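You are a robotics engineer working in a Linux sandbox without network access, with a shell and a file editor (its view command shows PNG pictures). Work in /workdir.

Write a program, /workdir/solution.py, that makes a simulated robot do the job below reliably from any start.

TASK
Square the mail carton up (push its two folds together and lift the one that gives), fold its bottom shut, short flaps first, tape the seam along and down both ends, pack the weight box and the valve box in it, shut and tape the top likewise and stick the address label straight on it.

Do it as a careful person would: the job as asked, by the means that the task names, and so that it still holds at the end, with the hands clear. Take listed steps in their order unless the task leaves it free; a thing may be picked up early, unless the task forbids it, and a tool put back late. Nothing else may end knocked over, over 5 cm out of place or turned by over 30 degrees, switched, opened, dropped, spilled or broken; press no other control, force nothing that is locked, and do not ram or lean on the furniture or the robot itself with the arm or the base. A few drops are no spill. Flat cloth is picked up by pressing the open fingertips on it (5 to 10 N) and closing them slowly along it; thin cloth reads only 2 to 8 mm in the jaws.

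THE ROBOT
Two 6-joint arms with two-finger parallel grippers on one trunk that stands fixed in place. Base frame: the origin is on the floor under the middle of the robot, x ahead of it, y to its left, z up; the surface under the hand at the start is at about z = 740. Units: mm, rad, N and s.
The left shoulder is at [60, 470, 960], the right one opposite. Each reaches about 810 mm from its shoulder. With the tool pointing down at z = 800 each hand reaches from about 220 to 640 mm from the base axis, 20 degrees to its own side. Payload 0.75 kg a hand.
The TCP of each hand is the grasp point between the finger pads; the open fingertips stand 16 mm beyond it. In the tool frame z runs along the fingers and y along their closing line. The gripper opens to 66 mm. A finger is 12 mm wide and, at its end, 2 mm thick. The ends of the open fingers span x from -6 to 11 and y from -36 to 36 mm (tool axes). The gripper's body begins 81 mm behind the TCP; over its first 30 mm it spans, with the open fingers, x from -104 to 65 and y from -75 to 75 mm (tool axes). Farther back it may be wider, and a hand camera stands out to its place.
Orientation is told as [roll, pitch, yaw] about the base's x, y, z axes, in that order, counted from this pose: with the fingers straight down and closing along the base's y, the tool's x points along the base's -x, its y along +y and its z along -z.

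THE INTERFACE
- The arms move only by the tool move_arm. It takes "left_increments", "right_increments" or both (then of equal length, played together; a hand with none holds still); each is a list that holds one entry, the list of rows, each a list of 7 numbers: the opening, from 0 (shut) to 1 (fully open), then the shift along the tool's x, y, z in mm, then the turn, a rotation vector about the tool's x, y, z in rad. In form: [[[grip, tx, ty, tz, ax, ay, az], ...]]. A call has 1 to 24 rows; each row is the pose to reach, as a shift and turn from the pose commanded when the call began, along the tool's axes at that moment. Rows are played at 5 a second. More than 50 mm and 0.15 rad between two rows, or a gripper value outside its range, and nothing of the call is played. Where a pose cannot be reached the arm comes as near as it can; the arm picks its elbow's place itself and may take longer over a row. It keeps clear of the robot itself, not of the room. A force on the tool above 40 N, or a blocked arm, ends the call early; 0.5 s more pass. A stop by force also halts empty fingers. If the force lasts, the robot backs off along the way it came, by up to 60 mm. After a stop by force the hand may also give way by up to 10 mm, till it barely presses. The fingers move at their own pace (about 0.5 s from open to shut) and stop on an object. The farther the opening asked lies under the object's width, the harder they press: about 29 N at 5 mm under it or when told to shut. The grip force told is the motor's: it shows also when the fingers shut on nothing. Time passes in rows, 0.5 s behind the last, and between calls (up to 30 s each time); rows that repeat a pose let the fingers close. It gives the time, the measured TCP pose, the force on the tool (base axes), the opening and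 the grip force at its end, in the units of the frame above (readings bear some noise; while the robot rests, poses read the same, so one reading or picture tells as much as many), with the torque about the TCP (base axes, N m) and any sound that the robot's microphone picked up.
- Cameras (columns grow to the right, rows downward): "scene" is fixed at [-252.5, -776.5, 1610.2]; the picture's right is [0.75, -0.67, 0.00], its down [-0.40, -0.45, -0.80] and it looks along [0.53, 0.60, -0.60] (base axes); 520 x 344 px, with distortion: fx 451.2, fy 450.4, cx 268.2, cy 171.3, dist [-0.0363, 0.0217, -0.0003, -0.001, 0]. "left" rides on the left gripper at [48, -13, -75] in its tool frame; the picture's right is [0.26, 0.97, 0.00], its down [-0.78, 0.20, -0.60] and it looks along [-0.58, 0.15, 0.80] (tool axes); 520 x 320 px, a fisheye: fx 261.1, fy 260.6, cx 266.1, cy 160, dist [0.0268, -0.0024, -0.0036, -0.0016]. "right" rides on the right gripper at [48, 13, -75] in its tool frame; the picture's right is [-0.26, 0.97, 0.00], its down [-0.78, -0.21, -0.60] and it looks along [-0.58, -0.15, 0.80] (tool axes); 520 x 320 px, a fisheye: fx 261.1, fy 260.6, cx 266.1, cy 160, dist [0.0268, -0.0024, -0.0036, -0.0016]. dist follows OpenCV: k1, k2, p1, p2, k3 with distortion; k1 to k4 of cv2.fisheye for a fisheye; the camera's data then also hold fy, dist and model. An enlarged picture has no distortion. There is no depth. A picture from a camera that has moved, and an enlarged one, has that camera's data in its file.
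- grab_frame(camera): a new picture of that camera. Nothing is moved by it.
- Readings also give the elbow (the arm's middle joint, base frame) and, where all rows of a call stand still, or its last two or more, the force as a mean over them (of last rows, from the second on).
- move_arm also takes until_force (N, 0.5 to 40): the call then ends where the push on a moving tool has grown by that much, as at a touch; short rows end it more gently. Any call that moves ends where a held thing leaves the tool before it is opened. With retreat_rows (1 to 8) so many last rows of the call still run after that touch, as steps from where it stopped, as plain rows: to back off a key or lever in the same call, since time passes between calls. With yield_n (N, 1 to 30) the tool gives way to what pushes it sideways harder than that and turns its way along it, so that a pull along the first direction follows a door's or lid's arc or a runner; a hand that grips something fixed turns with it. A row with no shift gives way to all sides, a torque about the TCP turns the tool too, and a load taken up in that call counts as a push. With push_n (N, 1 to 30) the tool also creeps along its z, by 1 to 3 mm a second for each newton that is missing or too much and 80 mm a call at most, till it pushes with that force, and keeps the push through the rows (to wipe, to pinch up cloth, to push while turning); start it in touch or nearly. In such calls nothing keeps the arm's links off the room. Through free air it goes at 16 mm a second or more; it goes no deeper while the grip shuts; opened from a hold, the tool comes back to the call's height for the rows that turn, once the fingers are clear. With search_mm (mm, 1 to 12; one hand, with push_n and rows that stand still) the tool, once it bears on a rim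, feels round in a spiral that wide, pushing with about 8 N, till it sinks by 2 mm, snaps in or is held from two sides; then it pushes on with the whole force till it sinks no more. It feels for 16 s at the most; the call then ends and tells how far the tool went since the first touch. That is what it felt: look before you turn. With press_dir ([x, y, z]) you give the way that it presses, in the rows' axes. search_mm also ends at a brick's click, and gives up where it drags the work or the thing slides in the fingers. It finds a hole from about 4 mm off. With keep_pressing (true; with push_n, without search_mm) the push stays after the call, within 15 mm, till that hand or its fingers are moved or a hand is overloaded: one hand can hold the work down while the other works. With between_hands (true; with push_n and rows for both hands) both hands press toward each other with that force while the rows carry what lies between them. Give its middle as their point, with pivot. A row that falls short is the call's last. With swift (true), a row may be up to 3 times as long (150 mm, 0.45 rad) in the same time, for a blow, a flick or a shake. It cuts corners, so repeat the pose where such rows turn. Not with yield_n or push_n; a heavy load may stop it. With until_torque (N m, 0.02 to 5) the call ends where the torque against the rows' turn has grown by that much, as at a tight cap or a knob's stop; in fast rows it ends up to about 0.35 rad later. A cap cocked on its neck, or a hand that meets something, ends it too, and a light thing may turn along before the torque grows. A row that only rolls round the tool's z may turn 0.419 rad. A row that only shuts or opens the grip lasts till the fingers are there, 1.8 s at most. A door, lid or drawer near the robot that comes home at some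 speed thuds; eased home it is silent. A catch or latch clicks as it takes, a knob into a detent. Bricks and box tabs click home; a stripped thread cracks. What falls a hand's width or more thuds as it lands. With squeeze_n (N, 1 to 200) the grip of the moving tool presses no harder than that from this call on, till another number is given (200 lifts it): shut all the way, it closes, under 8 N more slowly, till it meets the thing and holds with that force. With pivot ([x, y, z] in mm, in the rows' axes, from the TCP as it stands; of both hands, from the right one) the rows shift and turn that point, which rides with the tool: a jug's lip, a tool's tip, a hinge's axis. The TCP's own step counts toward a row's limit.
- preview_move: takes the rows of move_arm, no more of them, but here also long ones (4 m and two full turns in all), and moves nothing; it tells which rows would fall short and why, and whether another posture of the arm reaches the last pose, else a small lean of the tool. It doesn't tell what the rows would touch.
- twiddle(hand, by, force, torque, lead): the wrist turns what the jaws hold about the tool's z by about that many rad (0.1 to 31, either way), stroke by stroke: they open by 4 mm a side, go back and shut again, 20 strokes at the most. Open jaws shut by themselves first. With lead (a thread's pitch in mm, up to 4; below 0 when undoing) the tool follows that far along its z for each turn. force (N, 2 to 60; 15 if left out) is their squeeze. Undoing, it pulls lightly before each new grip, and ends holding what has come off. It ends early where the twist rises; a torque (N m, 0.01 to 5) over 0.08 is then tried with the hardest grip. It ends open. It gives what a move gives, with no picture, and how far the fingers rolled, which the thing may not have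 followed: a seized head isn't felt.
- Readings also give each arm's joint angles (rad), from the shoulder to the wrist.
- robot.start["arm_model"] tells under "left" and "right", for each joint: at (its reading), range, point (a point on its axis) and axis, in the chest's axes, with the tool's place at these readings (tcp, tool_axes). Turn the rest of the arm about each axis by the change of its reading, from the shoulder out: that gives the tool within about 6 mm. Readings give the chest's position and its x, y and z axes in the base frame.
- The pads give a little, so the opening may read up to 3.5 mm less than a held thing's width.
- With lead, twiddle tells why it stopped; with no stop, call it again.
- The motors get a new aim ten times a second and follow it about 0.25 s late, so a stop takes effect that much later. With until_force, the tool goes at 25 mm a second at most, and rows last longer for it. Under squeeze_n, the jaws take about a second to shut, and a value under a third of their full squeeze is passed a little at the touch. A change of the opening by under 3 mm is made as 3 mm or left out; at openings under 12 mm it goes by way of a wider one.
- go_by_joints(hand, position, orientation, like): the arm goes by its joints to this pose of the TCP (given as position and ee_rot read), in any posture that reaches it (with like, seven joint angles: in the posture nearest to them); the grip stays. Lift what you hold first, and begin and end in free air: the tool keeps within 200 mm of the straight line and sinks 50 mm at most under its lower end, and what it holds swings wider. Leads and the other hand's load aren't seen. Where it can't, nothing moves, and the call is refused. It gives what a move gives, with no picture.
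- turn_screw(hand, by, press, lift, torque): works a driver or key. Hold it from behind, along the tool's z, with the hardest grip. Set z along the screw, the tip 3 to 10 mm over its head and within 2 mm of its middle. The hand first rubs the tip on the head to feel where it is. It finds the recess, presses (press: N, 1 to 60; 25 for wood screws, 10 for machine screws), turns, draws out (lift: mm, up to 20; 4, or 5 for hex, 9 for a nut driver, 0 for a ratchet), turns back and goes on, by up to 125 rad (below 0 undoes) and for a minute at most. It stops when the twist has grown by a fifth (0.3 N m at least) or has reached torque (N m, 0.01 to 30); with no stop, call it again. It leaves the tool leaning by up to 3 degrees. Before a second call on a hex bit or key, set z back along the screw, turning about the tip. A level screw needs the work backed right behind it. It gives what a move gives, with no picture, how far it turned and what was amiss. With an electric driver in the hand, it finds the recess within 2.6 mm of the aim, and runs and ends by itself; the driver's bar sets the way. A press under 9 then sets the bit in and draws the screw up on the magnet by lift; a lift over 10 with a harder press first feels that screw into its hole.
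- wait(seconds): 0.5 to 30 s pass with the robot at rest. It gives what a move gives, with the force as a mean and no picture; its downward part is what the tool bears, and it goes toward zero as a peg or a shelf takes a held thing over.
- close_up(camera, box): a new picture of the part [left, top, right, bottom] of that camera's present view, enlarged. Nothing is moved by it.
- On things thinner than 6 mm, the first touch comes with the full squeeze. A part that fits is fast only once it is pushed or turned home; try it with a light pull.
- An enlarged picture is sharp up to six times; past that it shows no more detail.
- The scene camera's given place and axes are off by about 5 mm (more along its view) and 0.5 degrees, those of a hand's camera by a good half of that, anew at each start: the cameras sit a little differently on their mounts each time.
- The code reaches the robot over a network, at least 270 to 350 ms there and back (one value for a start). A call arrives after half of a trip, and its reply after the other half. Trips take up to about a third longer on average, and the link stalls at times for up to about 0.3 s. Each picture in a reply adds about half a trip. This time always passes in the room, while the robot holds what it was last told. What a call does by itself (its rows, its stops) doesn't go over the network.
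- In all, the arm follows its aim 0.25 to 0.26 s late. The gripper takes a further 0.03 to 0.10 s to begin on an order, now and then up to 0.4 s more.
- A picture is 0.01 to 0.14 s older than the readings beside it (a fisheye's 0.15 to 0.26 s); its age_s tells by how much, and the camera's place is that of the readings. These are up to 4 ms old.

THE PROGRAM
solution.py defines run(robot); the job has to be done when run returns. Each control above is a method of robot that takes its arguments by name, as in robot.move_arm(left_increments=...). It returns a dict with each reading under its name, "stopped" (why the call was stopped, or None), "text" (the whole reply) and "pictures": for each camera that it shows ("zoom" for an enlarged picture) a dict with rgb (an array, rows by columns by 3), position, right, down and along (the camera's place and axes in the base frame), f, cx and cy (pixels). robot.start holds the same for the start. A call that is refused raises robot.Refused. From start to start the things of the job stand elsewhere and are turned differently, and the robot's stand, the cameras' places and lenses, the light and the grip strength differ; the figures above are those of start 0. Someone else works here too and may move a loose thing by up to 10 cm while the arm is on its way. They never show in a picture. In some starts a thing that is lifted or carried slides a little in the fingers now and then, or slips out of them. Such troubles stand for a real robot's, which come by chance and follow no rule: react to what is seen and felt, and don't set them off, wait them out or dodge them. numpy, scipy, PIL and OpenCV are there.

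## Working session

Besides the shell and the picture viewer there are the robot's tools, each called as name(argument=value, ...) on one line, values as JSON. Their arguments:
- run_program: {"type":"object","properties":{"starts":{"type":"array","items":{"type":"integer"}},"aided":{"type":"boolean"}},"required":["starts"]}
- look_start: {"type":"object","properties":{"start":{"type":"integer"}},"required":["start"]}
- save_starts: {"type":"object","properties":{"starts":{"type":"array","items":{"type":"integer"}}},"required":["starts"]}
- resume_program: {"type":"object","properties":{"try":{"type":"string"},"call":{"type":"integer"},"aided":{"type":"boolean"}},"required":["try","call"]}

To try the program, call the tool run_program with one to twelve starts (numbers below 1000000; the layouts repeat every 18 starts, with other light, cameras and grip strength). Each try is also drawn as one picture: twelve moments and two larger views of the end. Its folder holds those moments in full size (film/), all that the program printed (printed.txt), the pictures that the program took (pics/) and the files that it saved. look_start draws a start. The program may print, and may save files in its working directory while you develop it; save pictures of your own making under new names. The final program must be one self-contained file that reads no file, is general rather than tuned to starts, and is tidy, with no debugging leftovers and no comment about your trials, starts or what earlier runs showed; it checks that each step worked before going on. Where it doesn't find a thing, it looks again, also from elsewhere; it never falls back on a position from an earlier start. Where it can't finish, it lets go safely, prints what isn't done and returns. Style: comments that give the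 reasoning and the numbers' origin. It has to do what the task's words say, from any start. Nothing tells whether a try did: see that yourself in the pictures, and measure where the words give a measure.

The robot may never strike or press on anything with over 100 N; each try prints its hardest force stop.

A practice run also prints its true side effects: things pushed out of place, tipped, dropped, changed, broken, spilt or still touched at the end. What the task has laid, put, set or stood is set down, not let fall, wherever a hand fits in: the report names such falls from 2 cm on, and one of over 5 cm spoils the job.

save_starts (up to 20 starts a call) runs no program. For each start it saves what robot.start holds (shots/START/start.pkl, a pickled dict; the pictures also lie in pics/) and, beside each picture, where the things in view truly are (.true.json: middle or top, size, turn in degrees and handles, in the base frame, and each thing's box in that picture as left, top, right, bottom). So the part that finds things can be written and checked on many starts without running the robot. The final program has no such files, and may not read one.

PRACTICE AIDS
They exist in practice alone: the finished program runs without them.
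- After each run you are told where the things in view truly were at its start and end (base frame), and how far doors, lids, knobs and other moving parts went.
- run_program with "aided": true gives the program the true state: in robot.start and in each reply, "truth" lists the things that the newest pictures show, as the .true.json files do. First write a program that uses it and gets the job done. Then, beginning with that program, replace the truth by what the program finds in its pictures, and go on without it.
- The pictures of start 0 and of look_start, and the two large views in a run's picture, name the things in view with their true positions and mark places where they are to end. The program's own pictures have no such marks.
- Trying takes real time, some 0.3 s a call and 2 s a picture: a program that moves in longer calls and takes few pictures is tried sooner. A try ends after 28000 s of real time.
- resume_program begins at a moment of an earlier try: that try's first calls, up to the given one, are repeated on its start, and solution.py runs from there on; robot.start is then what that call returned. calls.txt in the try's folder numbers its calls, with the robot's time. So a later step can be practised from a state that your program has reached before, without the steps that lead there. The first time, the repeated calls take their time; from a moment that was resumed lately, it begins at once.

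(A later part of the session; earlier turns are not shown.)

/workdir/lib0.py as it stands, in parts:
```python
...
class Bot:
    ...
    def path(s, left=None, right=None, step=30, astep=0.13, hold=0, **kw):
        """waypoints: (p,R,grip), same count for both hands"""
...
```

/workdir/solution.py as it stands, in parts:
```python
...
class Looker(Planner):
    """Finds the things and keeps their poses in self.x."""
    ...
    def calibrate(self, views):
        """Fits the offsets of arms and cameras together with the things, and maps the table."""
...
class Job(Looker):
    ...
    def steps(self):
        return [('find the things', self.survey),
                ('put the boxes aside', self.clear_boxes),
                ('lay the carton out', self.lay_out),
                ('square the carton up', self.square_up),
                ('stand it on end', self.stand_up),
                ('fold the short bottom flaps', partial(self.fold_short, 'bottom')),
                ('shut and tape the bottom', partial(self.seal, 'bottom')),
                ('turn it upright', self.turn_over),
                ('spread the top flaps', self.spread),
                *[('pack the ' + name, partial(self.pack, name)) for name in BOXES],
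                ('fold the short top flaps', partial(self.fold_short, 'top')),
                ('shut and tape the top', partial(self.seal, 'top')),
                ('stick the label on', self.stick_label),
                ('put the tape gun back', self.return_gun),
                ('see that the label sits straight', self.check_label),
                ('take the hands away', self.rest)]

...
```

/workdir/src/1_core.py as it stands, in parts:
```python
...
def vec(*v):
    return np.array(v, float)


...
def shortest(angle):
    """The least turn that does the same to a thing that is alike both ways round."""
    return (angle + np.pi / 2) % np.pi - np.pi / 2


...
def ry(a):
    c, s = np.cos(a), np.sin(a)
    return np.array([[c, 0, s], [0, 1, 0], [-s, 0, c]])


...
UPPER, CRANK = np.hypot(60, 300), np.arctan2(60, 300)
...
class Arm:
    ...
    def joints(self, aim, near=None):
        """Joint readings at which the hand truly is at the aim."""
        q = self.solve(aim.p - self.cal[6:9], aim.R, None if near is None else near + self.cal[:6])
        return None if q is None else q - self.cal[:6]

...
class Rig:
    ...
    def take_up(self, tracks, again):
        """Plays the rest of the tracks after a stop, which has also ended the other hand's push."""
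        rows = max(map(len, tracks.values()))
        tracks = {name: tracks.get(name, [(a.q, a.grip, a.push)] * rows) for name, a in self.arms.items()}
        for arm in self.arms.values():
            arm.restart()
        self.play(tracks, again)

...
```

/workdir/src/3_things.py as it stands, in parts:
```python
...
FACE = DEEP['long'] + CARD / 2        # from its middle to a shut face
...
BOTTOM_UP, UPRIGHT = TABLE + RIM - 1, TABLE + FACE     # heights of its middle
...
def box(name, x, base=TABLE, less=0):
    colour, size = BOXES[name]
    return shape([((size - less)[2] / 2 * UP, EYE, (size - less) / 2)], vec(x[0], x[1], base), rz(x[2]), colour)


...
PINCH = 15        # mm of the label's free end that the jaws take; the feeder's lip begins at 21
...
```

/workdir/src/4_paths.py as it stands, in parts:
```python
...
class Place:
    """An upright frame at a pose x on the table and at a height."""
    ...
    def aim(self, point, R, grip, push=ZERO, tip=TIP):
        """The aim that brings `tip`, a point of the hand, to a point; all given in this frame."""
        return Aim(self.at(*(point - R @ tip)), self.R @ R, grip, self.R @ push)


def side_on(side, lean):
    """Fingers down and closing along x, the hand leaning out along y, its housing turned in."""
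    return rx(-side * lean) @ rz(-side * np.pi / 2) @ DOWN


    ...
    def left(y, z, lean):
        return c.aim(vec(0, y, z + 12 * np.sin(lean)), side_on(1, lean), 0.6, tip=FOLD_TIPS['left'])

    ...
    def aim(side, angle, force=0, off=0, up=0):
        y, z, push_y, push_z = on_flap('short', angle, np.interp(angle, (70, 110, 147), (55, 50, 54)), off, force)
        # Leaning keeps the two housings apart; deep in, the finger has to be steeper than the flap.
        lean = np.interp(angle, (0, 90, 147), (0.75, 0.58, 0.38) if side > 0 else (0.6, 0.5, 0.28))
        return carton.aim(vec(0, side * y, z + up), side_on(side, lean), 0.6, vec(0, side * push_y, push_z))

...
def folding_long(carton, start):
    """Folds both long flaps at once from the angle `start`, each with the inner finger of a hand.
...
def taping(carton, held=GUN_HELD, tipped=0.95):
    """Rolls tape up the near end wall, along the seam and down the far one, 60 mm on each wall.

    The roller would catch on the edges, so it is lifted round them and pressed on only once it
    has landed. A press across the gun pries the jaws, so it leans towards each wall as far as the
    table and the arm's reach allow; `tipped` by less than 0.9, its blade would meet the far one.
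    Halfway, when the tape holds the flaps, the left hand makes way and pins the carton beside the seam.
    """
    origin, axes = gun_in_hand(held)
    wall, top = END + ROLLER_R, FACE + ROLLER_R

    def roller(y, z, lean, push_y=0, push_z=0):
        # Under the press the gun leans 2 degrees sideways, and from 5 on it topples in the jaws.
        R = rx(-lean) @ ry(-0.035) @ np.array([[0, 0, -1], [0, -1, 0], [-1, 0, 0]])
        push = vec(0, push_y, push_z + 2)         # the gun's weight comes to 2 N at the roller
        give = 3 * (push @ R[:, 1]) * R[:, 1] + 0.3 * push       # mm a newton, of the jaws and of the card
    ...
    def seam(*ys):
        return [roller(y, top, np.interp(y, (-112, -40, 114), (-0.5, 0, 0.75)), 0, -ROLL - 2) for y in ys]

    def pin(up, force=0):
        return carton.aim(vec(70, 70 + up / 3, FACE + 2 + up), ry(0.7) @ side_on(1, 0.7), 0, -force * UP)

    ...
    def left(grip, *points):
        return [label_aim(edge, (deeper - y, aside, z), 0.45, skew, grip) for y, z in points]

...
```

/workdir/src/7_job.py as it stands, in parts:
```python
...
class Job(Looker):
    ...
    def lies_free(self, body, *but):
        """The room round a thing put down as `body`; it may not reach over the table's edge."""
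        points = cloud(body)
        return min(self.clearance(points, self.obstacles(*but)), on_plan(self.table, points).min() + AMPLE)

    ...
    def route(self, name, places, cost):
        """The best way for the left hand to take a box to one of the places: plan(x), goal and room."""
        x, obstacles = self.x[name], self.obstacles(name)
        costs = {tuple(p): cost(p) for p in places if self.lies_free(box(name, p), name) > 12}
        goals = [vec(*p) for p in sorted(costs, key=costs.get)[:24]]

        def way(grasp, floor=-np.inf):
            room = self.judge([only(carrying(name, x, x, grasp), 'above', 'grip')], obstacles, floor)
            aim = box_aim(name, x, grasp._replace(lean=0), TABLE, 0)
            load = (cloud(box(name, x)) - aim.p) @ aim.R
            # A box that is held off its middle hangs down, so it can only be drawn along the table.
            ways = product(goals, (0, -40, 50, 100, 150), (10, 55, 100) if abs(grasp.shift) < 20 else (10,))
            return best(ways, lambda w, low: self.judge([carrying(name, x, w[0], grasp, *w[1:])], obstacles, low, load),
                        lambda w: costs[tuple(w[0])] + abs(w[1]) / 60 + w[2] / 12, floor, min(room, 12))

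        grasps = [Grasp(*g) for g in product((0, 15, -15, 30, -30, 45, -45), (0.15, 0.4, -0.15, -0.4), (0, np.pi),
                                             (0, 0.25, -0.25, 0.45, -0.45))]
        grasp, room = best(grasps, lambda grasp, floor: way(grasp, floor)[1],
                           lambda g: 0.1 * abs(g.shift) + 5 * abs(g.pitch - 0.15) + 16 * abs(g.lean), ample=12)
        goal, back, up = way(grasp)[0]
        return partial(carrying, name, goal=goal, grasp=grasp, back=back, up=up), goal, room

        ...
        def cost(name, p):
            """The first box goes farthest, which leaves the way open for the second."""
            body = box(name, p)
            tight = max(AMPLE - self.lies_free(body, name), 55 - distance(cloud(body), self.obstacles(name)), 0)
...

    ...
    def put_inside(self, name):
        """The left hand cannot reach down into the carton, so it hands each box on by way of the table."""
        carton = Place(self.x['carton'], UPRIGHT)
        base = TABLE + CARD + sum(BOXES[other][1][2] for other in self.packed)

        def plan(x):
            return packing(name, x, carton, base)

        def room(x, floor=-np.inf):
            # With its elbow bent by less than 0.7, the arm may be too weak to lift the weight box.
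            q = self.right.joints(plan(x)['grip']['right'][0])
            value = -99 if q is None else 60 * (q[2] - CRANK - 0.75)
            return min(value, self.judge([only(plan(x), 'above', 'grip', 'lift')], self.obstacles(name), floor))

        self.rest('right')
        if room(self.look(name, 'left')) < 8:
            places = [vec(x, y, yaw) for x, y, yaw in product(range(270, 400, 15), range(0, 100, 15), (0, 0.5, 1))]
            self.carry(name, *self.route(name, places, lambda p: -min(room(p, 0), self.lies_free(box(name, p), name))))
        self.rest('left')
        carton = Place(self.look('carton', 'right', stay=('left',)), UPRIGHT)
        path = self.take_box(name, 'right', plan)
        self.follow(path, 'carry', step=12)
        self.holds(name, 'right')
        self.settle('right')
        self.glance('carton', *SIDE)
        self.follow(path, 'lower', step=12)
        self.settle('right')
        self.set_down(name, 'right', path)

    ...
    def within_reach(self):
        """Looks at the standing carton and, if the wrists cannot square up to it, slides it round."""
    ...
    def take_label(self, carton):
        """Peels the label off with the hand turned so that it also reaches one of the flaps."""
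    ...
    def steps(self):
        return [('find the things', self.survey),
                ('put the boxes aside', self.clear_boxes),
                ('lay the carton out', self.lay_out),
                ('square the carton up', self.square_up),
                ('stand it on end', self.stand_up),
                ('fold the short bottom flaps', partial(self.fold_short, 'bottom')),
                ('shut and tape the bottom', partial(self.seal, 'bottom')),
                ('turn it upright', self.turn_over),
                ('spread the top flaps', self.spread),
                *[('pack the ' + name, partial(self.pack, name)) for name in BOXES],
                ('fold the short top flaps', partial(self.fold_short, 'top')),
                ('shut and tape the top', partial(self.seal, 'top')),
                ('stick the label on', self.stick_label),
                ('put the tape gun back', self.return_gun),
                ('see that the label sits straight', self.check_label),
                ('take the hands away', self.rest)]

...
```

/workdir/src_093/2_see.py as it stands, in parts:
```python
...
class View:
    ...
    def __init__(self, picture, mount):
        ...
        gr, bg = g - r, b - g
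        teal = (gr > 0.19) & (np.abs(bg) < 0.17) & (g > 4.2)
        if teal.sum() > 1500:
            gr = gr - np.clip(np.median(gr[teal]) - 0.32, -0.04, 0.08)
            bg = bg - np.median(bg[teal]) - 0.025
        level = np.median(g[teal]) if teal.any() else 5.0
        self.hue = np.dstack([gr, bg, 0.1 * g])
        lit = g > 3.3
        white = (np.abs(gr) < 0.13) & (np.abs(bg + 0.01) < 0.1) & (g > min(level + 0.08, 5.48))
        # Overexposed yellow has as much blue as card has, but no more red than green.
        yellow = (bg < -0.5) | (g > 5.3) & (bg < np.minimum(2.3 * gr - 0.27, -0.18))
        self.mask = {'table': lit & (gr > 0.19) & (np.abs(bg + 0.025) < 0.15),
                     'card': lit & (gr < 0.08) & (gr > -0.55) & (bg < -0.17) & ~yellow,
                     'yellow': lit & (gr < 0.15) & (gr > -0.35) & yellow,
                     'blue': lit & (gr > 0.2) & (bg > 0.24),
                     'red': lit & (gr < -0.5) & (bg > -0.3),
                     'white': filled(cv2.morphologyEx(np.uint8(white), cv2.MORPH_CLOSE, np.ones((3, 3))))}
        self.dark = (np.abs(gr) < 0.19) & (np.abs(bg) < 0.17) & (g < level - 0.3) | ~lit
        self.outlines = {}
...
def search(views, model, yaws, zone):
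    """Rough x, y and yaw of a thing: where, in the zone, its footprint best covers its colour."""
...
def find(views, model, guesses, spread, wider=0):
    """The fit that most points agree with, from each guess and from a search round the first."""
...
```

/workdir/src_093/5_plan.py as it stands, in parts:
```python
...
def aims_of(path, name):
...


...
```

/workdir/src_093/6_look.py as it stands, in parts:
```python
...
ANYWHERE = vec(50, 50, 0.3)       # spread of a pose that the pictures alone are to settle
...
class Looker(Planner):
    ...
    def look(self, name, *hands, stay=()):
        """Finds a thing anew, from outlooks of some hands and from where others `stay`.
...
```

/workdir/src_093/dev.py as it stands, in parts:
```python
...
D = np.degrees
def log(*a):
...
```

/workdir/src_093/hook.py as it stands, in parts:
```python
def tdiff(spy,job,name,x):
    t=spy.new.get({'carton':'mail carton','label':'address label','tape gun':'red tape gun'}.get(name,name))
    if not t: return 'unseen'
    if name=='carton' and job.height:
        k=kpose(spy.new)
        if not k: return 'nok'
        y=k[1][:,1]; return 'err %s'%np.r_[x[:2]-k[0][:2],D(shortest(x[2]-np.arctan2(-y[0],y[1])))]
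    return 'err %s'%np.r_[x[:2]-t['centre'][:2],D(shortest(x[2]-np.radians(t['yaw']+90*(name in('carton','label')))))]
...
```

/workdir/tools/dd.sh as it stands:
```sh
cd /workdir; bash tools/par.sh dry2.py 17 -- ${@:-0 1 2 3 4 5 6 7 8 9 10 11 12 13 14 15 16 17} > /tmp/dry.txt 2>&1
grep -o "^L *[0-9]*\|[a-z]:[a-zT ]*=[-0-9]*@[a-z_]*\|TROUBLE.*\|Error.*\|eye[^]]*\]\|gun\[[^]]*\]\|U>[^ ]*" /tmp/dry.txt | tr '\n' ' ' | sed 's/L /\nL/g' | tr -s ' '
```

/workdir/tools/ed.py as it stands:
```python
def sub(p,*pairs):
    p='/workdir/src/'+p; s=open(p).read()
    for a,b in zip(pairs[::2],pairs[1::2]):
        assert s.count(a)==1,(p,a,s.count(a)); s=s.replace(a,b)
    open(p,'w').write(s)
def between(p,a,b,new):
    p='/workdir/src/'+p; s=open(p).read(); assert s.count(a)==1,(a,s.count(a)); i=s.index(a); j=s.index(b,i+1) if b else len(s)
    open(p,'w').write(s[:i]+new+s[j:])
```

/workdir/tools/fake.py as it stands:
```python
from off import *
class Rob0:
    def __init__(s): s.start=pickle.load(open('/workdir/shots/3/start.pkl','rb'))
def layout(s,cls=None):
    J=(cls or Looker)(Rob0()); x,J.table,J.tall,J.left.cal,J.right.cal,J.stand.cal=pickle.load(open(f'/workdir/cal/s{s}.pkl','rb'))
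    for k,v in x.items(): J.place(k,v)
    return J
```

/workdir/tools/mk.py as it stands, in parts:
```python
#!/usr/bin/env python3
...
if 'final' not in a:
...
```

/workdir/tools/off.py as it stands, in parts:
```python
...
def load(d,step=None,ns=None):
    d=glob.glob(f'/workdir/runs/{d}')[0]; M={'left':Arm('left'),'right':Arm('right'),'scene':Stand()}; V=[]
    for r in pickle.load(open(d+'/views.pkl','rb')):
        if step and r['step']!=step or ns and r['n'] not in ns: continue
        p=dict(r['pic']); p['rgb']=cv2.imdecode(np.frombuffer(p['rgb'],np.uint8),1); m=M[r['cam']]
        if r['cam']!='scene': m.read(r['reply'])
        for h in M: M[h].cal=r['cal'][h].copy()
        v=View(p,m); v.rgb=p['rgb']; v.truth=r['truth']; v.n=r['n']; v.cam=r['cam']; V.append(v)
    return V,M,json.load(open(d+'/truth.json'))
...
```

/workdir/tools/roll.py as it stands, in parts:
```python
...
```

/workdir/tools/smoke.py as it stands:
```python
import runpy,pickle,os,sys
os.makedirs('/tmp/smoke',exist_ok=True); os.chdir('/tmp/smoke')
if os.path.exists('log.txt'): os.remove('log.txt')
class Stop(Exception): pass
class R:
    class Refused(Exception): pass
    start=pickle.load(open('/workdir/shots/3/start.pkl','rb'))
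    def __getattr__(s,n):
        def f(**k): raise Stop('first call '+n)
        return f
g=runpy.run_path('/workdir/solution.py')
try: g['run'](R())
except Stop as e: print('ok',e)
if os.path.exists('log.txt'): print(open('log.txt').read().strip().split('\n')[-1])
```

View /tmp/m.png

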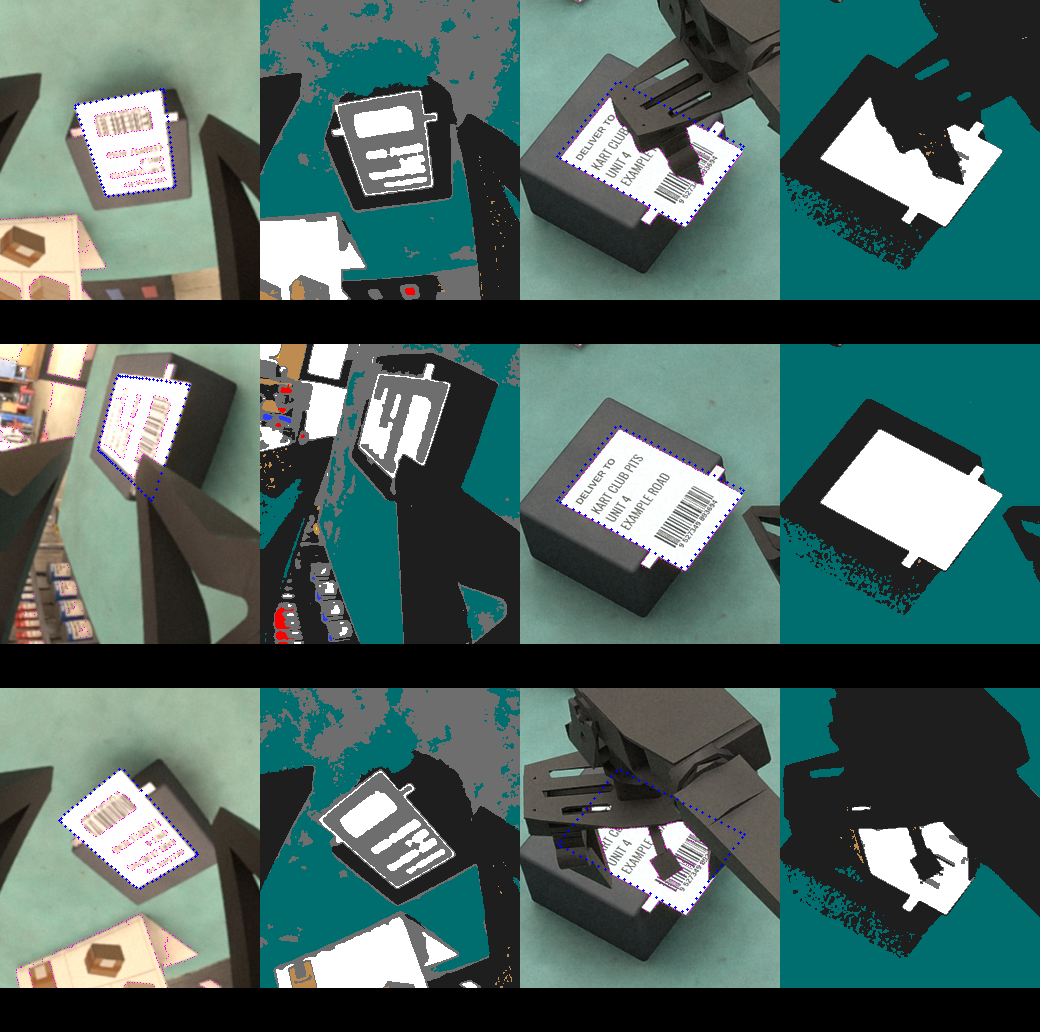

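```bash
cd /workdir && cat > tools/lab.py <<'E'
"""lab.py GLOB.. : label looks (feeder) offline"""
from off import *
for d in sorted(sum([glob.glob('/workdir/runs/'+g) for g in sys.argv[1:]],[])):
    try: V,M,T=load(d.split('/')[-1],'stick the label on')
    except Exception: continue
    o=[]
    for i,v in enumerate(V[:-1]):
        if v.cam=='left' and V[i-1].n!=v.n-1 and V[i+1].cam=='scene':
            t=v.truth.get('address label') or V[i+1].truth.get('address label')
            if not t: continue
            x=vec(*t['centre'][:2],np.radians(t['yaw']+90)); f=find([v,V[i+1]],label,[x+(2,-2,0)],ANYWHERE)
            o.append('%s n%d'%(np.r_[(f.x-x)[:2],D(f.x-x)[2]].round().astype(int),f.points))
    print(d[-12:].split('/')[-1].replace('start',''),' '.join(' '.join(o).split()).replace('[ ','['))
E
cd tools; python3 lab.py '094_*' '090_*' '089_*' > /tmp/a.txt; cd ..; python3 - <<'E'
import sys; sys.path.insert(0,'tools')
from ed import *
sub('2_see.py','''(g > min(level + 0.08, 5.48))
''','''(g > min(level + 0.08, 5.48))
        white |= np.min([r, g, b], 0) > 5.5       # where all three colours are clipped, there is no cast
''')
E
cd tools; python3 lab.py '094_*' '090_*' '089_*' > /tmp/b.txt; diff /tmp/a.txt /tmp/b.txt | grep "^[<>]" | sort -k2,2 -s | cut -c1-170; echo; comm -12 /tmp/a.txt /tmp/b.txt | tr '\n' ';'
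```

```text
< 089_74 [5 -2 0] n325 [4 -4 -1] n281
> 089_74 [5 -2 0] n325 [3 -4 -1] n275
< 090_74 [5 -3 0] n330 [3 -5 -1] n262
> 090_74 [5 -3 0] n330 [3 -5 -1] n261
< 090_78 [-1 -6 -1] n239 [0 -6 0] n183
> 090_78 [-1 -6 -1] n239 [-1 -6 0] n187
< 094_87 [14 12 -1] n35 [-2 -1 0] n152 [16 -6 11] n44 [0 -2 0] n340 [13 1 0] n139 [-12 -5 -7] n43 [-2 -2 0] n280
> 094_87 [-1 -1 0] n288 [-2 -1 0] n152 [-1 -1 0] n277 [0 -2 0] n340 [-1 -2 0] n293 [-1 -1 0] n214 [-2 -2 0] n278
< 094_95 [-3 5 0] n161 [10 2 -12] n65 [-3 5 1] n192 [-6 5 1] n152
> 094_95 [-3 5 0] n161 [-5 5 0] n167 [-3 5 1] n192 [-6 5 1] n152

089_103 [-5 -1 -1] n249 [-7 -4 1] n164;089_75 [-1 -1 0] n141 [-3 1 0] n119;089_76 [0 -2 0] n328 [-1 -1 0] n295;089_77 [-2 -1 0] n248 [-5 -1 0] n221;089_78 [0 -6 -1] n202 [0 -5 0] n130;089_79 [-3 0 0] n320 [-5 -1 -1] n308;089_80 [2 0 0] n333 [1 0 -1] n308;089_81 [3 4 0] n305 [0 2 0] n278;089_82 [-1 2 -1] n267 [-3 1 0] n349;089_85 [-4 2 0] n238 [-4 1 0] n275;089_88 [-3 1 0] n294 [-4 -1 -1] n290;090_103 [-4 -1 0] n250 [-6 -4 1] n173;090_68 [2 -5 0] n240 [1 -3 0] n219;090_72 [-3 -5 0] n245 [-5 -8 0] n269;090_76 [1 -2 0] n330 [-1 -1 0] n304;090_81 [3 5 0] n312 [0 2 0] n271;090_85 ;094_83 [-3 -3 0] n153 [-5 -5 -1] n119;094_84 [1 -1 0] n289 [0 -1 -1] n266 [1 -1 0] n261 [0 -1 -1] n264;094_86 [3 -2 0] n276 [1 -2 -1] n270;094_89 [0 1 0] n141 [-3 -2 0] n110;
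```

```bash
cd /workdir && python3 - <<'E'
import sys; sys.path.insert(0,'tools')
from ed import *
sub('7_job.py','''        carton = Place(self.look('carton', 'right', stay=('left',)), UPRIGHT)
        if 'left' not in self.loads:
            self.take_label(carton)
''','''        if 'left' in self.loads:
            carton = Place(self.look('carton', 'right', stay=('left',)), UPRIGHT)
        else:
            carton = Place(self.within_reach(), UPRIGHT)
            self.take_label(carton)
''')
E
grep -B9 -A3 "TROUBLE a place is out of reach \['pack" runs/094_start87/log.txt | sed 's/ | .*//; s/np.float64//g' | cut -c1-200 | tail -9; grep "@ carry" runs/094_start87/log.txt | sed 's/np.float64//g' | cut -c1-200| tail -2; sed -n '/^Grasp/,/^PACK_GRASP/p' src/4_paths.py; python3 tools/roll.py 094 2>&1 | cut -c1-200 | tail -18
```

```text
529 1258 take_box:67/follow:32 l[368 533 803] e[0 1 -1] F[-8 -1 1] g66.1
530 1260 take_box:67/follow:32 l[366 535 777] e[-2 -1 0] F[0 -1 4] g66.1
531 1263 carry:110/take_box:69 l[365 536 775] e[-3 0 -2] F[0 0 4] g50.9
532 1264 take_box:71/follow:32 l[364 536 782] e[-4 0 -3] F[-2 0 -7] g50.9
@ carry valve box {'goal': array([300.,   0.,   0.]), 'grasp': Grasp(shift=0, pitch=0.15, turn=0, lean=0), 'back': 0, 'up': 10} 12.0
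@ TROUBLE a place is out of reach ['pack:136', 'put_inside:158', 'carry:111', 'follow:32', 'move:-1318', 'check:-1602'] 
533 1269 attempt:699/recover:674 l[368 531 804] e[1 -1 -1] F[7 0 -4] g65.9
534 1270 recover:679/back_out:644 r[322 -556 1060] e[-4 1 -1] F[1 1 -5] g66.1
535 1271 recover:679/back_out:644 l[369 529 812] e[0 -1 -2] F[-2 0 -5] g65.9
@ carry valve box {'goal': array([300.,   0.,   0.]), 'grasp': Grasp(shift=0, pitch=0.15, turn=0, lean=0), 'back': 0, 'up': 10} 12.0
@ carry valve box {'goal': array([300.,   0.,   1.]), 'grasp': Grasp(shift=0, pitch=0.15, turn=0, lean=0), 'back': 0, 'up': 10} 12.0
Grasp = namedtuple('Grasp', 'shift pitch turn lean')


def box_aim(name, x, grasp, base, grip):
    """A hand on a box whose bottom is at `base`."""
    R = rz(grasp.turn) @ rx(grasp.lean) @ ry(-grasp.pitch) @ DOWN
    return Place(x, base).aim(vec(grasp.shift, 0, BOXES[name][1][2] - 3), R, grip, tip=ZERO)


def carrying(name, x, goal, grasp, back=0, up=10):
    """Takes a box from x to the goal with the left hand, drawing it `back` towards the robot first.

    Beside the robot's platform the hand has to lean away; the box aligns itself in the jaws.
    """
    def at(x, up, grip=0, lean=0):
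        return box_aim(name, x, grasp._replace(lean=lean), TABLE + up, grip)

    free, goal = x - (back, 0, 0), vec(*goal[:2], x[2] + shortest(goal[2] - x[2]))
    lean = grasp.lean
    grip = at(x, 0, 1, lean)
    near = grip._replace(p=grip.p - (28 + 35 * abs(lean)) * grip.R[:, 2])      # in along the fingers
    legs = {'above': [near._replace(p=near.p + 55 * UP)], 'near': [near], 'grip': [grip],
            'lift': [at(x, 8 + 25 * abs(lean), 0, lean)],
            'carry': [*[at(free, z + 25 * abs(lean), 0, lean) for z in (8, up)], at(goal, up), at(goal, 8)],
            'down': [at(goal, -1)], 'off': [at(goal, -1, 1), at(goal, 90, 1)]}
    return {leg: {'left': aims} for leg, aims in legs.items()}


PACK_GRASP = Grasp(0, 0.15, 0, 0)       # pitched, so that the housing clears the spread flap
83 T H54.3 7/7 6/4rr 6/6 7/6rrr 5/5 3/5rr 5/7rr 6/7rrr 4/5rr 6/4 7/6 11/6r 11/6s 
83 T H54.3 1/6 1/4rr 3/8 0/3rr -1/2 -4/3rr -3/6rr 0/8rrr -3/7rr -4/4 0/6 4/5r 4/5s 
84 T H53.8 8/7 8/4rr 6/5 6/4rr 5/4 -2/2rr 1/6rr -1/3rr -1/4rrr -1/5 2/5 0/6r 5/3s 
84 T H53.1 5/7 2/5rsrsr 4/7 1/2rr -1/3 -3/3rr -2/7rr 1/3rr 2/4rrr 2/4 4/5 4/4r 7/3rs 
86 T H53.1 
86 T H52.1 4/7 2/4rr 3/7 0/3rrr 0/2 -5/3rr -2/9rr -2/10rrr -1/10rr -4/6 -3/6 3/7r 5/8srs 
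87 F H55.4 
87 T H53.7 
87 T H54.2 -4/5 -4/4rsrsrr -4/6 -10/1rr -9/1 -10/2rr -7/8rrr -10/7rr -9/6rr -6/6 -5/6 0/7 -7/6rs 
89 T H51.7 8/7 3/3rr 7/5 3/3rrr 4/3 1/1rr -2/3rr -3/3rrr 0/3rr -3/2 -1/2 -2/1r 6/1s 
89 T H50.3 4/7 2/5rr 4/7 -2/3rrr -3/4 -4/3rr -3/7rr -6/7rrr -4/6rr -2/5 -3/5 0/6r 7/7s 
95 F H54.3 8/4 7/4rr 10/7r 8/5rr 8/4 6/2rr 8/7rrr 7/7rr 10/8rr 9/7 11/8 18/8 25/9 
95 F H52.1 10/9 11/9rr 15/13 9/10rr 9/10 10/12rr 18/15 21/17s 16/10 20/14 24/15 32/18 
95 T H50. 2/-4 -3/-6r 1/-3 1/-4rr -1/-3 -4/-1rr -1/4rrr 0/6rrr -7/-1r -3/1 -1/2 -2/1r 8/7s 
95 T H53. 1/2 3/4rsrsr 7/7r 5/5rr 6/6 2/6rr 1/10rrr 2/14rrr -4/8r 1/12 -1/12 0/12r 10/14rsrs 
```

```bash
cd /workdir && python3 - <<'E'
import sys; sys.path.insert(0,'tools')
from ed import *
sub('4_paths.py','''    free, goal = x - (back, 0, 0), vec(*goal[:2], x[2] + shortest(goal[2] - x[2]))
    lean = grasp.lean
''','''    free, lean = x - (back, 0, 0), grasp.lean
''')
sub('7_job.py','''        costs = {tuple(p): cost(p) for p in places if self.lies_free(box(name, p), name) > 12}
''','''        costs = {(*p[:2], x[2] + shortest(p[2] - x[2])): cost(p)
                 for p in places if self.lies_free(box(name, p), name) > 12}
''')
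E
cat > tools/side.py <<'E'
"""side.py RUNGLOB.. : true roller offsets of first passes, and the carton's turn"""
import glob,re,sys,numpy as np
np.set_printoptions(precision=1,suppress=True,linewidth=200)
A={'bottom':[],'top':[]}
for f in sorted(sum([glob.glob(f'/workdir/runs/{g}_*/log.txt') for g in sys.argv[1:]],[])):
    cur=[];first=False;Y=[]
    for l in open(f):
        m=re.match(r'===== \d+ shut and tape the (\w+)',l)
        if m: end=m[1];first=True;cur=[];Y=[]
        m=re.search(r'ROLL\[(-?\d+) ',l)
        if m: cur.append(int(m[1]))
        m=re.search(r'\| K\[.*?\] y(-?\d+)',l)
        if m: y=int(m[1])
        if 'ROLL' in l: Y.append(y)
        if 'TROUBLE' in l: cur=[];Y=[]
        if 'tape lies' in l:
            if first and len(cur)>=14: A[end].append(cur[1:3]+cur[-12:-3]+[Y[-7]-Y[0],Y[-1]-Y[0],'True' in l])
            first=False
for k,a in A.items():
    a=np.array(a,float); print(k,len(a)); print(' mean',a.mean(0)); print(' sd  ',a.std(0)); print(' min ',a.min(0)); print(' max ',a.max(0)); print(' turn',np.sort(a[:,-2]).astype(int)); print(a[a[:,-1]==0].astype(int))
E
python3 tools/side.py 088 089 090 094; grep "tape:" runs/094_start95/log.txt | sed -n 7,20p | sed 's/ t90.*//; s/heard: //; s/^[0-9]* [0-9]* //; s/.follow:32//' | cut -c1-170
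```

```text
bottom 28
 mean [-17.2   2.1  -0.8   0.3  -0.8  -0.9  -0.1   0.4   2.5   2.6   5.9  -0.    0.3   0.9]
 sd   [88.1  6.7  3.7  3.9  4.4  4.8  5.5  5.2  5.7  6.   6.1  0.3  1.7  0.3]
 min  [-318.   -9.  -12.  -11.  -12.  -11.  -12.  -12.   -8.  -11.   -7.   -1.   -1.    0.]
 max  [84. 17.  6.  8. 10. 10. 15. 14. 18. 17. 25.  1.  9.  1.]
 turn [-1  0  0  0  0  0  0  0  0  0  0  0  0  0  0  0  0  0  0  0  0  0  0  0  0  0  1  9]
[[ 47  -2 -12 -11 -12 -11 -12 -12  -5  -3  -7  -1   0   0]
 [  1   2   5   7  10  10  15  14  15  15  15   1   1   0]
 [  4   2  -4  -4  -6  -7  -8  -7  -8  -5   1   0   0   0]
 [ 84  15   6   8   7  10   9  11  18  17  25   0   9   0]]
top 35
 mean [-3.3  0.8 -3.  -3.1 -3.7 -4.1 -3.8 -3.5  0.4 -0.7  2.4  0.   0.1  1. ]
 sd   [56.   6.2  4.2  3.5  4.4  4.2  4.   4.2  4.5  5.3  5.6  0.2  0.2  0.2]
 min  [-286.  -17.  -10.   -9.  -10.  -14.  -13.  -15.   -8.  -13.  -11.    0.    0.    0.]
 max  [77. 15. 10.  9.  8.  7.  6.  7. 14.  9. 20.  1.  1.  1.]
 turn [0 0 0 0 0 0 0 0 0 0 0 0 0 0 0 0 0 0 0 0 0 0 0 0 0 0 0 0 0 0 0 0 0 1 1]
[[-22  -4 -10  -9 -10 -14 -13 -15  -7  -5   1   0   0   0]]
seal:516/tape:492 r[569 -488 990] e[0 -1 0] F[5 -1 -8] g21.8 ROLL[11 -159 9] ax[2 -2] est[8 -158 9]
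tape:493 r[549 -455 1033] e[-2 0 -4] F[4 -9 -10] g23.0 rip, rip ROLL[7 -135 31] ax[1 -3] est[4 -122 48] | K[413 -212 876] y29
tape:493 r[532 -424 1098] e[-1 1 -1] F[11 -3 -1] g21.8 rip ROLL[10 -123 73] ax[1 -3] est[7 -115 79]
tape:493 r[490 -358 1110] e[-4 -1 -1] F[8 -1 8] g22.0 rip, rip ROLL[8 -73 66] ax[1 -3] est[5 -81 61]
tape:493 r[487 -350 1112] e[-4 -1 -2] F[8 -2 7] g22.0 ROLL[8 -69 66] ax[1 -3] est[4 -77 61]
tape:495 r[441 -277 1129] e[-6 -3 0] F[4 0 7] g22.0 rip, rip ROLL[6 -29 65] ax[1 -3] est[2 -37 63]
tape:496 l[448 -95 941] e[1 1 1] F[18 -17 32] g0.0 | K[409 -214 876] y29
tape:497 r[390 -177 1133] e[0 -3 3] F[-2 -6 2] g21.8 rip, rip, rip ROLL[8 23 65] ax[0 -1] est[7 22 64]
tape:497 r[336 -79 1118] e[1 -3 6] F[-2 -10 1] g21.8 rip, rip ROLL[7 76 65] ax[0 0] est[7 82 61] | K[409 -214 876] y29
tape:497 r[299 -9 1096] e[2 0 4] F[-1 -13 1] g22.0 rip, rip ROLL[10 115 64] ax[-1 -1] est[8 125 56]
tape:497 r[270 41 1062] e[1 2 7] F[-1 -17 -8] g21.8 ROLL[9 141 58] ax[0 -1] est[7 144 56] | K[409 -213 876] y29
tape:497 r[270 42 1047] e[1 3 2] F[2 22 -2] g21.8 ROLL[11 140 44] ax[-1 -1] est[8 143 42] | K[409 -213 876] y29
tape:497 r[286 26 1056] e[10 -3 2] F[1 21 -2] g21.8 ROLL[18 137 51] ax[8 0] est[8 120 53] | K[428 -224 876] y36
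seal:516/tape:501 r[290 19 1018] e[11 -4 5] F[-1 2 -1] g21.8 ROLL[17 138 15] ax[10 0] est[8 112 15] | K[437 -230 876] y38
```

```bash
cd /workdir && cat > /tmp/t2.py <<'E'
import sys; sys.path.insert(0,'/workdir/tools')
from fake import *
j=Job(Rob0())
for X in [(420,-193,28),(413,-212,29),(400,-207,25)]:
  for h in (BOTTOM_UP,UPRIGHT):
    C=Place((*X[:2],np.radians(X[2])),h)
    def b(a):
        q=j.left.joints(a); return None if q is None else round(float(q[2]-CRANK),2)
    print(X,h,'fold',min(b(a) for a in aims_of(folding_long(C,-3),'left')),[(y,l,b(C.aim(vec(70,y,FACE+2),ry(.7)@side_on(1,l),0))) for y,l in ((70,.7),(55,.7),(55,.85),(40,.85),(40,1.0),(25,1.0))])
E
python3 /tmp/t2.py; grep -h "tape:4[0-9]*/follow:3[0-9] l\[" runs/089_*/log.txt runs/090_*/log.txt runs/094_*/log.txt | grep -v " r\[" | grep " 9[34][0-9]\] e" | sed 's/.* l\[[^]]*\] //; s/ g0.*//' | tr '\n' ';'
```

```text
(420, -193, 28) 876.0 fold 0.52 [(70, 0.7, 0.55), (55, 0.7, 0.34), (55, 0.85, 0.71), (40, 0.85, 0.56), (40, 1.0, 0.81), (25, 1.0, 0.68)]
(420, -193, 28) 792.75 fold 0.76 [(70, 0.7, 0.64), (55, 0.7, 0.47), (55, 0.85, 0.76), (40, 0.85, 0.62), (40, 1.0, 0.83), (25, 1.0, 0.7)]
(413, -212, 29) 876.0 fold 0.45 [(70, 0.7, 0.49), (55, 0.7, 0.23), (55, 0.85, 0.66), (40, 0.85, 0.49), (40, 1.0, 0.76), (25, 1.0, 0.62)]
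(413, -212, 29) 792.75 fold 0.71 [(70, 0.7, 0.59), (55, 0.7, 0.4), (55, 0.85, 0.71), (40, 0.85, 0.56), (40, 1.0, 0.78), (25, 1.0, 0.64)]
(400, -207, 25) 876.0 fold 0.42 [(70, 0.7, 0.45), (55, 0.7, 0.12), (55, 0.85, 0.63), (40, 0.85, 0.46), (40, 1.0, 0.75), (25, 1.0, 0.6)]
(400, -207, 25) 792.75 fold 0.7 [(70, 0.7, 0.55), (55, 0.7, 0.34), (55, 0.85, 0.69), (40, 0.85, 0.53), (40, 1.0, 0.77), (25, 1.0, 0.63)]
e[0 2 0] F[5 -7 25];e[1 2 2] F[0 2 29];e[-2 1 2] F[8 -6 28];e[1 0 1] F[-2 3 22];e[1 1 2] F[9 -7 28];e[-2 1 2] F[10 -8 26];e[-1 1 2] F[6 -6 25];e[-1 1 1] F[-6 8 22];e[0 0 2] F[5 -3 27];e[3 3 1] F[8 -7 26];e[0 1 2] F[5 -5 26];e[2 2 2] F[10 -9 27];e[3 2 2] F[6 -6 24];e[0 1 0] F[12 -14 23];e[0 3 1] F[0 0 22];e[0 1 0] F[14 -12 30];e[-1 -1 1] F[7 -8 25];e[1 0 1] F[0 3 31];e[-1 1 0] F[13 -11 32];e[4 2 2] F[10 -9 26];e[0 2 2] F[9 -7 27];e[0 2 2] F[6 -5 27];e[1 1 2] F[9 -8 26];e[-1 1 2] F[9 -7 27];e[0 0 1] F[8 -9 26];e[2 1 1] F[6 -6 23];e[0 0 1] F[9 -9 25];e[2 2 1] F[6 -5 22];e[-1 1 1] F[9 -7 28];e[0 0 1] F[-6 3 21];e[2 0 1] F[-1 2 26];e[1 1 1] F[18 -17 32];e[-1 1 -1] F[0 1 26];e[1 1 1] F[3 -3 22];
```

```bash
cd /workdir && python3 - <<'E'
import sys; sys.path.insert(0,'tools')
from ed import *
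sub('4_paths.py','vec(70, 70 + up / 3, FACE + 2 + up), ry(0.7) @ side_on(1, 0.7)','vec(70, 50 + up / 2, FACE + 2 + up), ry(0.75) @ side_on(1, 0.82)',
'''    Halfway, when the tape holds the flaps, the left hand makes way and pins the carton beside the seam.
''','''    Halfway, when the tape holds the flaps, the left hand makes way and pins the carton beside the seam,
    as near its middle as that arm reaches, lest the press on the far wall swing it round.
''')
E
sed -n '/    def survey/,/    def outlook/p' src/6_look.py; (timeout 500 bash tools/dd.sh | sed 's/eye[^]]*\] //g; s/gun\[[^]]*\] //g' | tr '\n' ';')
```

```text
    def survey(self):
        for name in SIDE:
            self.swing(name, [REST[name]], 1)
        views = [self.view('scene')]
        for name, postures in SURVEY.items():
            for q in postures:
                self.swing(name, [vec(*q) + (0.06 * self.tries, 0, 0, 0, 0, 0)], 1)
                views.append(self.view(name))
            self.swing(name, [REST[name]], 1)
        self.calibrate(views + [self.view('scene')])

    def calibrate(self, views):
        """Fits the offsets of arms and cameras together with the things, and maps the table."""
        change = np.linalg.norm(cv2.GaussianBlur(views[0].hue - views[-1].hue, (0, 0), 1.5), axis=2)
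        check(cv2.erode(np.uint8(change > 0.15), np.ones((3, 3))).sum() < 600, 'something moved during the survey')
        x = {}

        def together(start, gates):
            def model(v):
                self.left.cal, self.right.cal, self.stand.cal = np.split(v[:36], (15, 30))
                return [SEEN[name](pose) for name, pose in zip(x, v[36:].reshape(-1, 3))]

            poses = np.concatenate(list(x.values()))
            spread = np.r_[Arm.SPREAD, Arm.SPREAD, Stand.SPREAD, np.tile(ANYWHERE, len(x))]
            found = fit(views, model, np.r_[np.zeros(36), poses], spread, np.r_[start, poses], gates)
            x.update(zip(list(x), found.x[36:].reshape(-1, 3)))
            check(found.points > 1500 and found.wrong < 0.06, 'the pictures of the table disagree')
            return found.x[:36]

        self.left.cal, self.right.cal, self.stand.cal = np.split(np.zeros(36), (15, 30))
        x['carton'] = search(views, flat, np.arange(-0.8, 1, 0.08), around(vec(420, -100), 300))
        offsets = together(np.zeros(36), (40, 30, 24, 16, 10, 6, 4, 3, 3))
        beside = (depth(footprint(flat(x['carton']), PLAN[0, 0], PLAN.shape[:2])) < -15) & (PLAN[..., 0] < 720)
        left = PLAN[..., 1] > x['carton'][1]
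        half_turn = np.arange(-1.5, 1.6, 0.1)
        for name in ('weight box', 'valve box', 'label', 'tape gun'):
            start = search(views, SEEN[name], half_turn, beside & (~left if name == 'tape gun' else left))
            found = find(views, SEEN[name], [start], ANYWHERE)
            check(sure(found), f'the {name} is not to be seen')
            x[name] = found.x
        together(offsets, (6, 4, 3, 3))
        for name, pose in x.items():
            self.place(name, np.r_[pose, 0.035] if name == 'carton' else pose)
        # The table is where two views show it or a known thing lies; behind that stands the easel.
        known = np.any([footprint(body, PLAN[0, 0], PLAN.shape[:2]) for body in self.things.values()], 0)
        seen = np.uint8((votes(views, 'table', TABLE) >= 2) | known)
        seen = filled(cv2.morphologyEx(seen, cv2.MORPH_CLOSE, np.ones((9, 9)), borderValue=0))
        self.table = depth(seen)
        self.tall = -depth(~seen & (PLAN[..., 0] > 560))

    def outlook(self, name, point, away, bearing=None):
;L0 U>420,-193,28 ;L1 r:slack=4@tape U>420,-193,28 r:slack=5@tape ;L2 r:slack=5@close_in U>410,-193,28 ;L3 r:slack=4@close_in r:slack=6@tape U>420,-193,28 r:slack=6@tape ;L4 U>400,-200,25 ;L5 r:slack=4@tape U>400,-207,25 ;L6 U>400,-207,25 ;L7 r:slack=2@handle r:slack=4@tape U>420,-193,28 ;L8 r:slack=5@tape U>420,-193,28 ;L9 l:slack=4@close_in l:plat=-2@drag U>380,-214,22 ;L10 U>410,-193,28 ;L11 U>420,-193,28 ;L12 r:slack=5@tape U>420,-186,28 r:slack=5@tape ;L13 l:label=4@take_box l:plat=-4@take_box r:slack=6@tape U>400,-207,25 U>370,-179,16 ;L14 r:slack=5@tape U>410,-200,28 ;L15 U>400,-207,25 ;L16 r:slack=5@tape U>420,-193,28 ;L17 U>420,-193,28 
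```

```bash
cd /workdir && cat > tools/surv.py <<'E'
"""surv.py DIR.. : survey and last label check offline"""
from fake import *
for d in sys.argv[1:]:
    V,M,T=load(d,'find the things'); V=V[-20:]; j=Looker(Rob0()); j.left,j.right,j.stand=M['left'],M['right'],M['scene']
    try:
        j.calibrate(V); t=[v.truth['address label'] for v in V if 'address label' in v.truth][-1]; o=str((j.x['label'][:2]-t['centre'][:2]).round().astype(int))
        V,M,T=load(d,'see that the label sits straight')
        if V:
            t=T['address label']; x=vec(*t['centre'][:2],np.radians(t['yaw']+90)); f=find(V[-3:],partial(label,z=UPRIGHT+FACE+2),[x+(4,-4,0)],ANYWHERE); o+=' %s n%d'%(np.r_[(f.x-x)[:2],D(f.x-x)[2]].round().astype(int),f.points)
    except Trouble as e: o=str(e)
    print(d.replace('_start','/'),' '.join(o.split()).replace('[ ','['),end='; ',flush=True)
E
cd tools; (timeout 550 python3 surv.py $(cd ../runs; ls -d 094_* 090_*) > /tmp/a.txt 2>&1 & timeout 550 python3 surv.py $(cd ../runs; ls -d 088_* 089_*7[579] 089_*8[028]) > /tmp/b.txt 2>&1; wait); cat /tmp/a.txt /tmp/b.txt; cd ..; python3 tools/mk.py && python3 tools/smoke.py | tail -2; python3 tools/mk.py final; awk 'length>120{print FNR": "length}' solution.py
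```

```text
090/103 [-4 -2] [-8 -1 -1] n259; 090/68 [1 -4] [0 -5 0] n296; 090/72 [-3 -6] [-5 -4 0] n220; 090/74 [6 -3] [4 -4 0] n221; 090/76 [0 -1] [-2 1 0] n230; 090/78 [-1 -6] [-3 -6 0] n247; 090/81 [3 5] [4 2 0] n210; 090/85 [-3 2]; 094/83 [-3 -2] [-5 -4 0] n266; 094/84 [0 -1] [0 -2 0] n241; 094/86 [2 -2] [1 -3 0] n287; 094/87 [0 -2]; 094/89 [-1 0] [-1 -1 0] n271; 094/95 [-3 6] [-3 2 0] n266; 088/40 [0 1] [-2 1 0] n219; 088/61 [-1 -1]; 088/64 [1 1] [0 1 0] n255; 088/65 [-3 1] [-5 0 0] n239; 088/66 [0 -2] [-1 -4 0] n276; 088/68 [1 -4] [-1 -5 0] n241; 088/69 [0 -1] [-3 0 0] n230; 088/70 [-4 1] [-3 -1 0] n278; 088/71 [-1 4] [-1 2 0] n271; 088/72 [-3 -6] [-5 -5 0] n229; 088/73 [-2 -2] [-3 -4 -1] n230; 088/85 [-2 2]; 089/75 [-1 0] [-3 -1 -1] n258; 089/77 [-2 -1] [-4 -2 0] n294; 089/79 [-3 0] [-6 0 0] n245; 089/80 [2 0] [1 -1 0] n253; 089/82 [-1 2] [-2 2 0] n261; 089/88 [-3 0] [-5 -1 0] n273; Trouble: first call move_arm.
===== END
```

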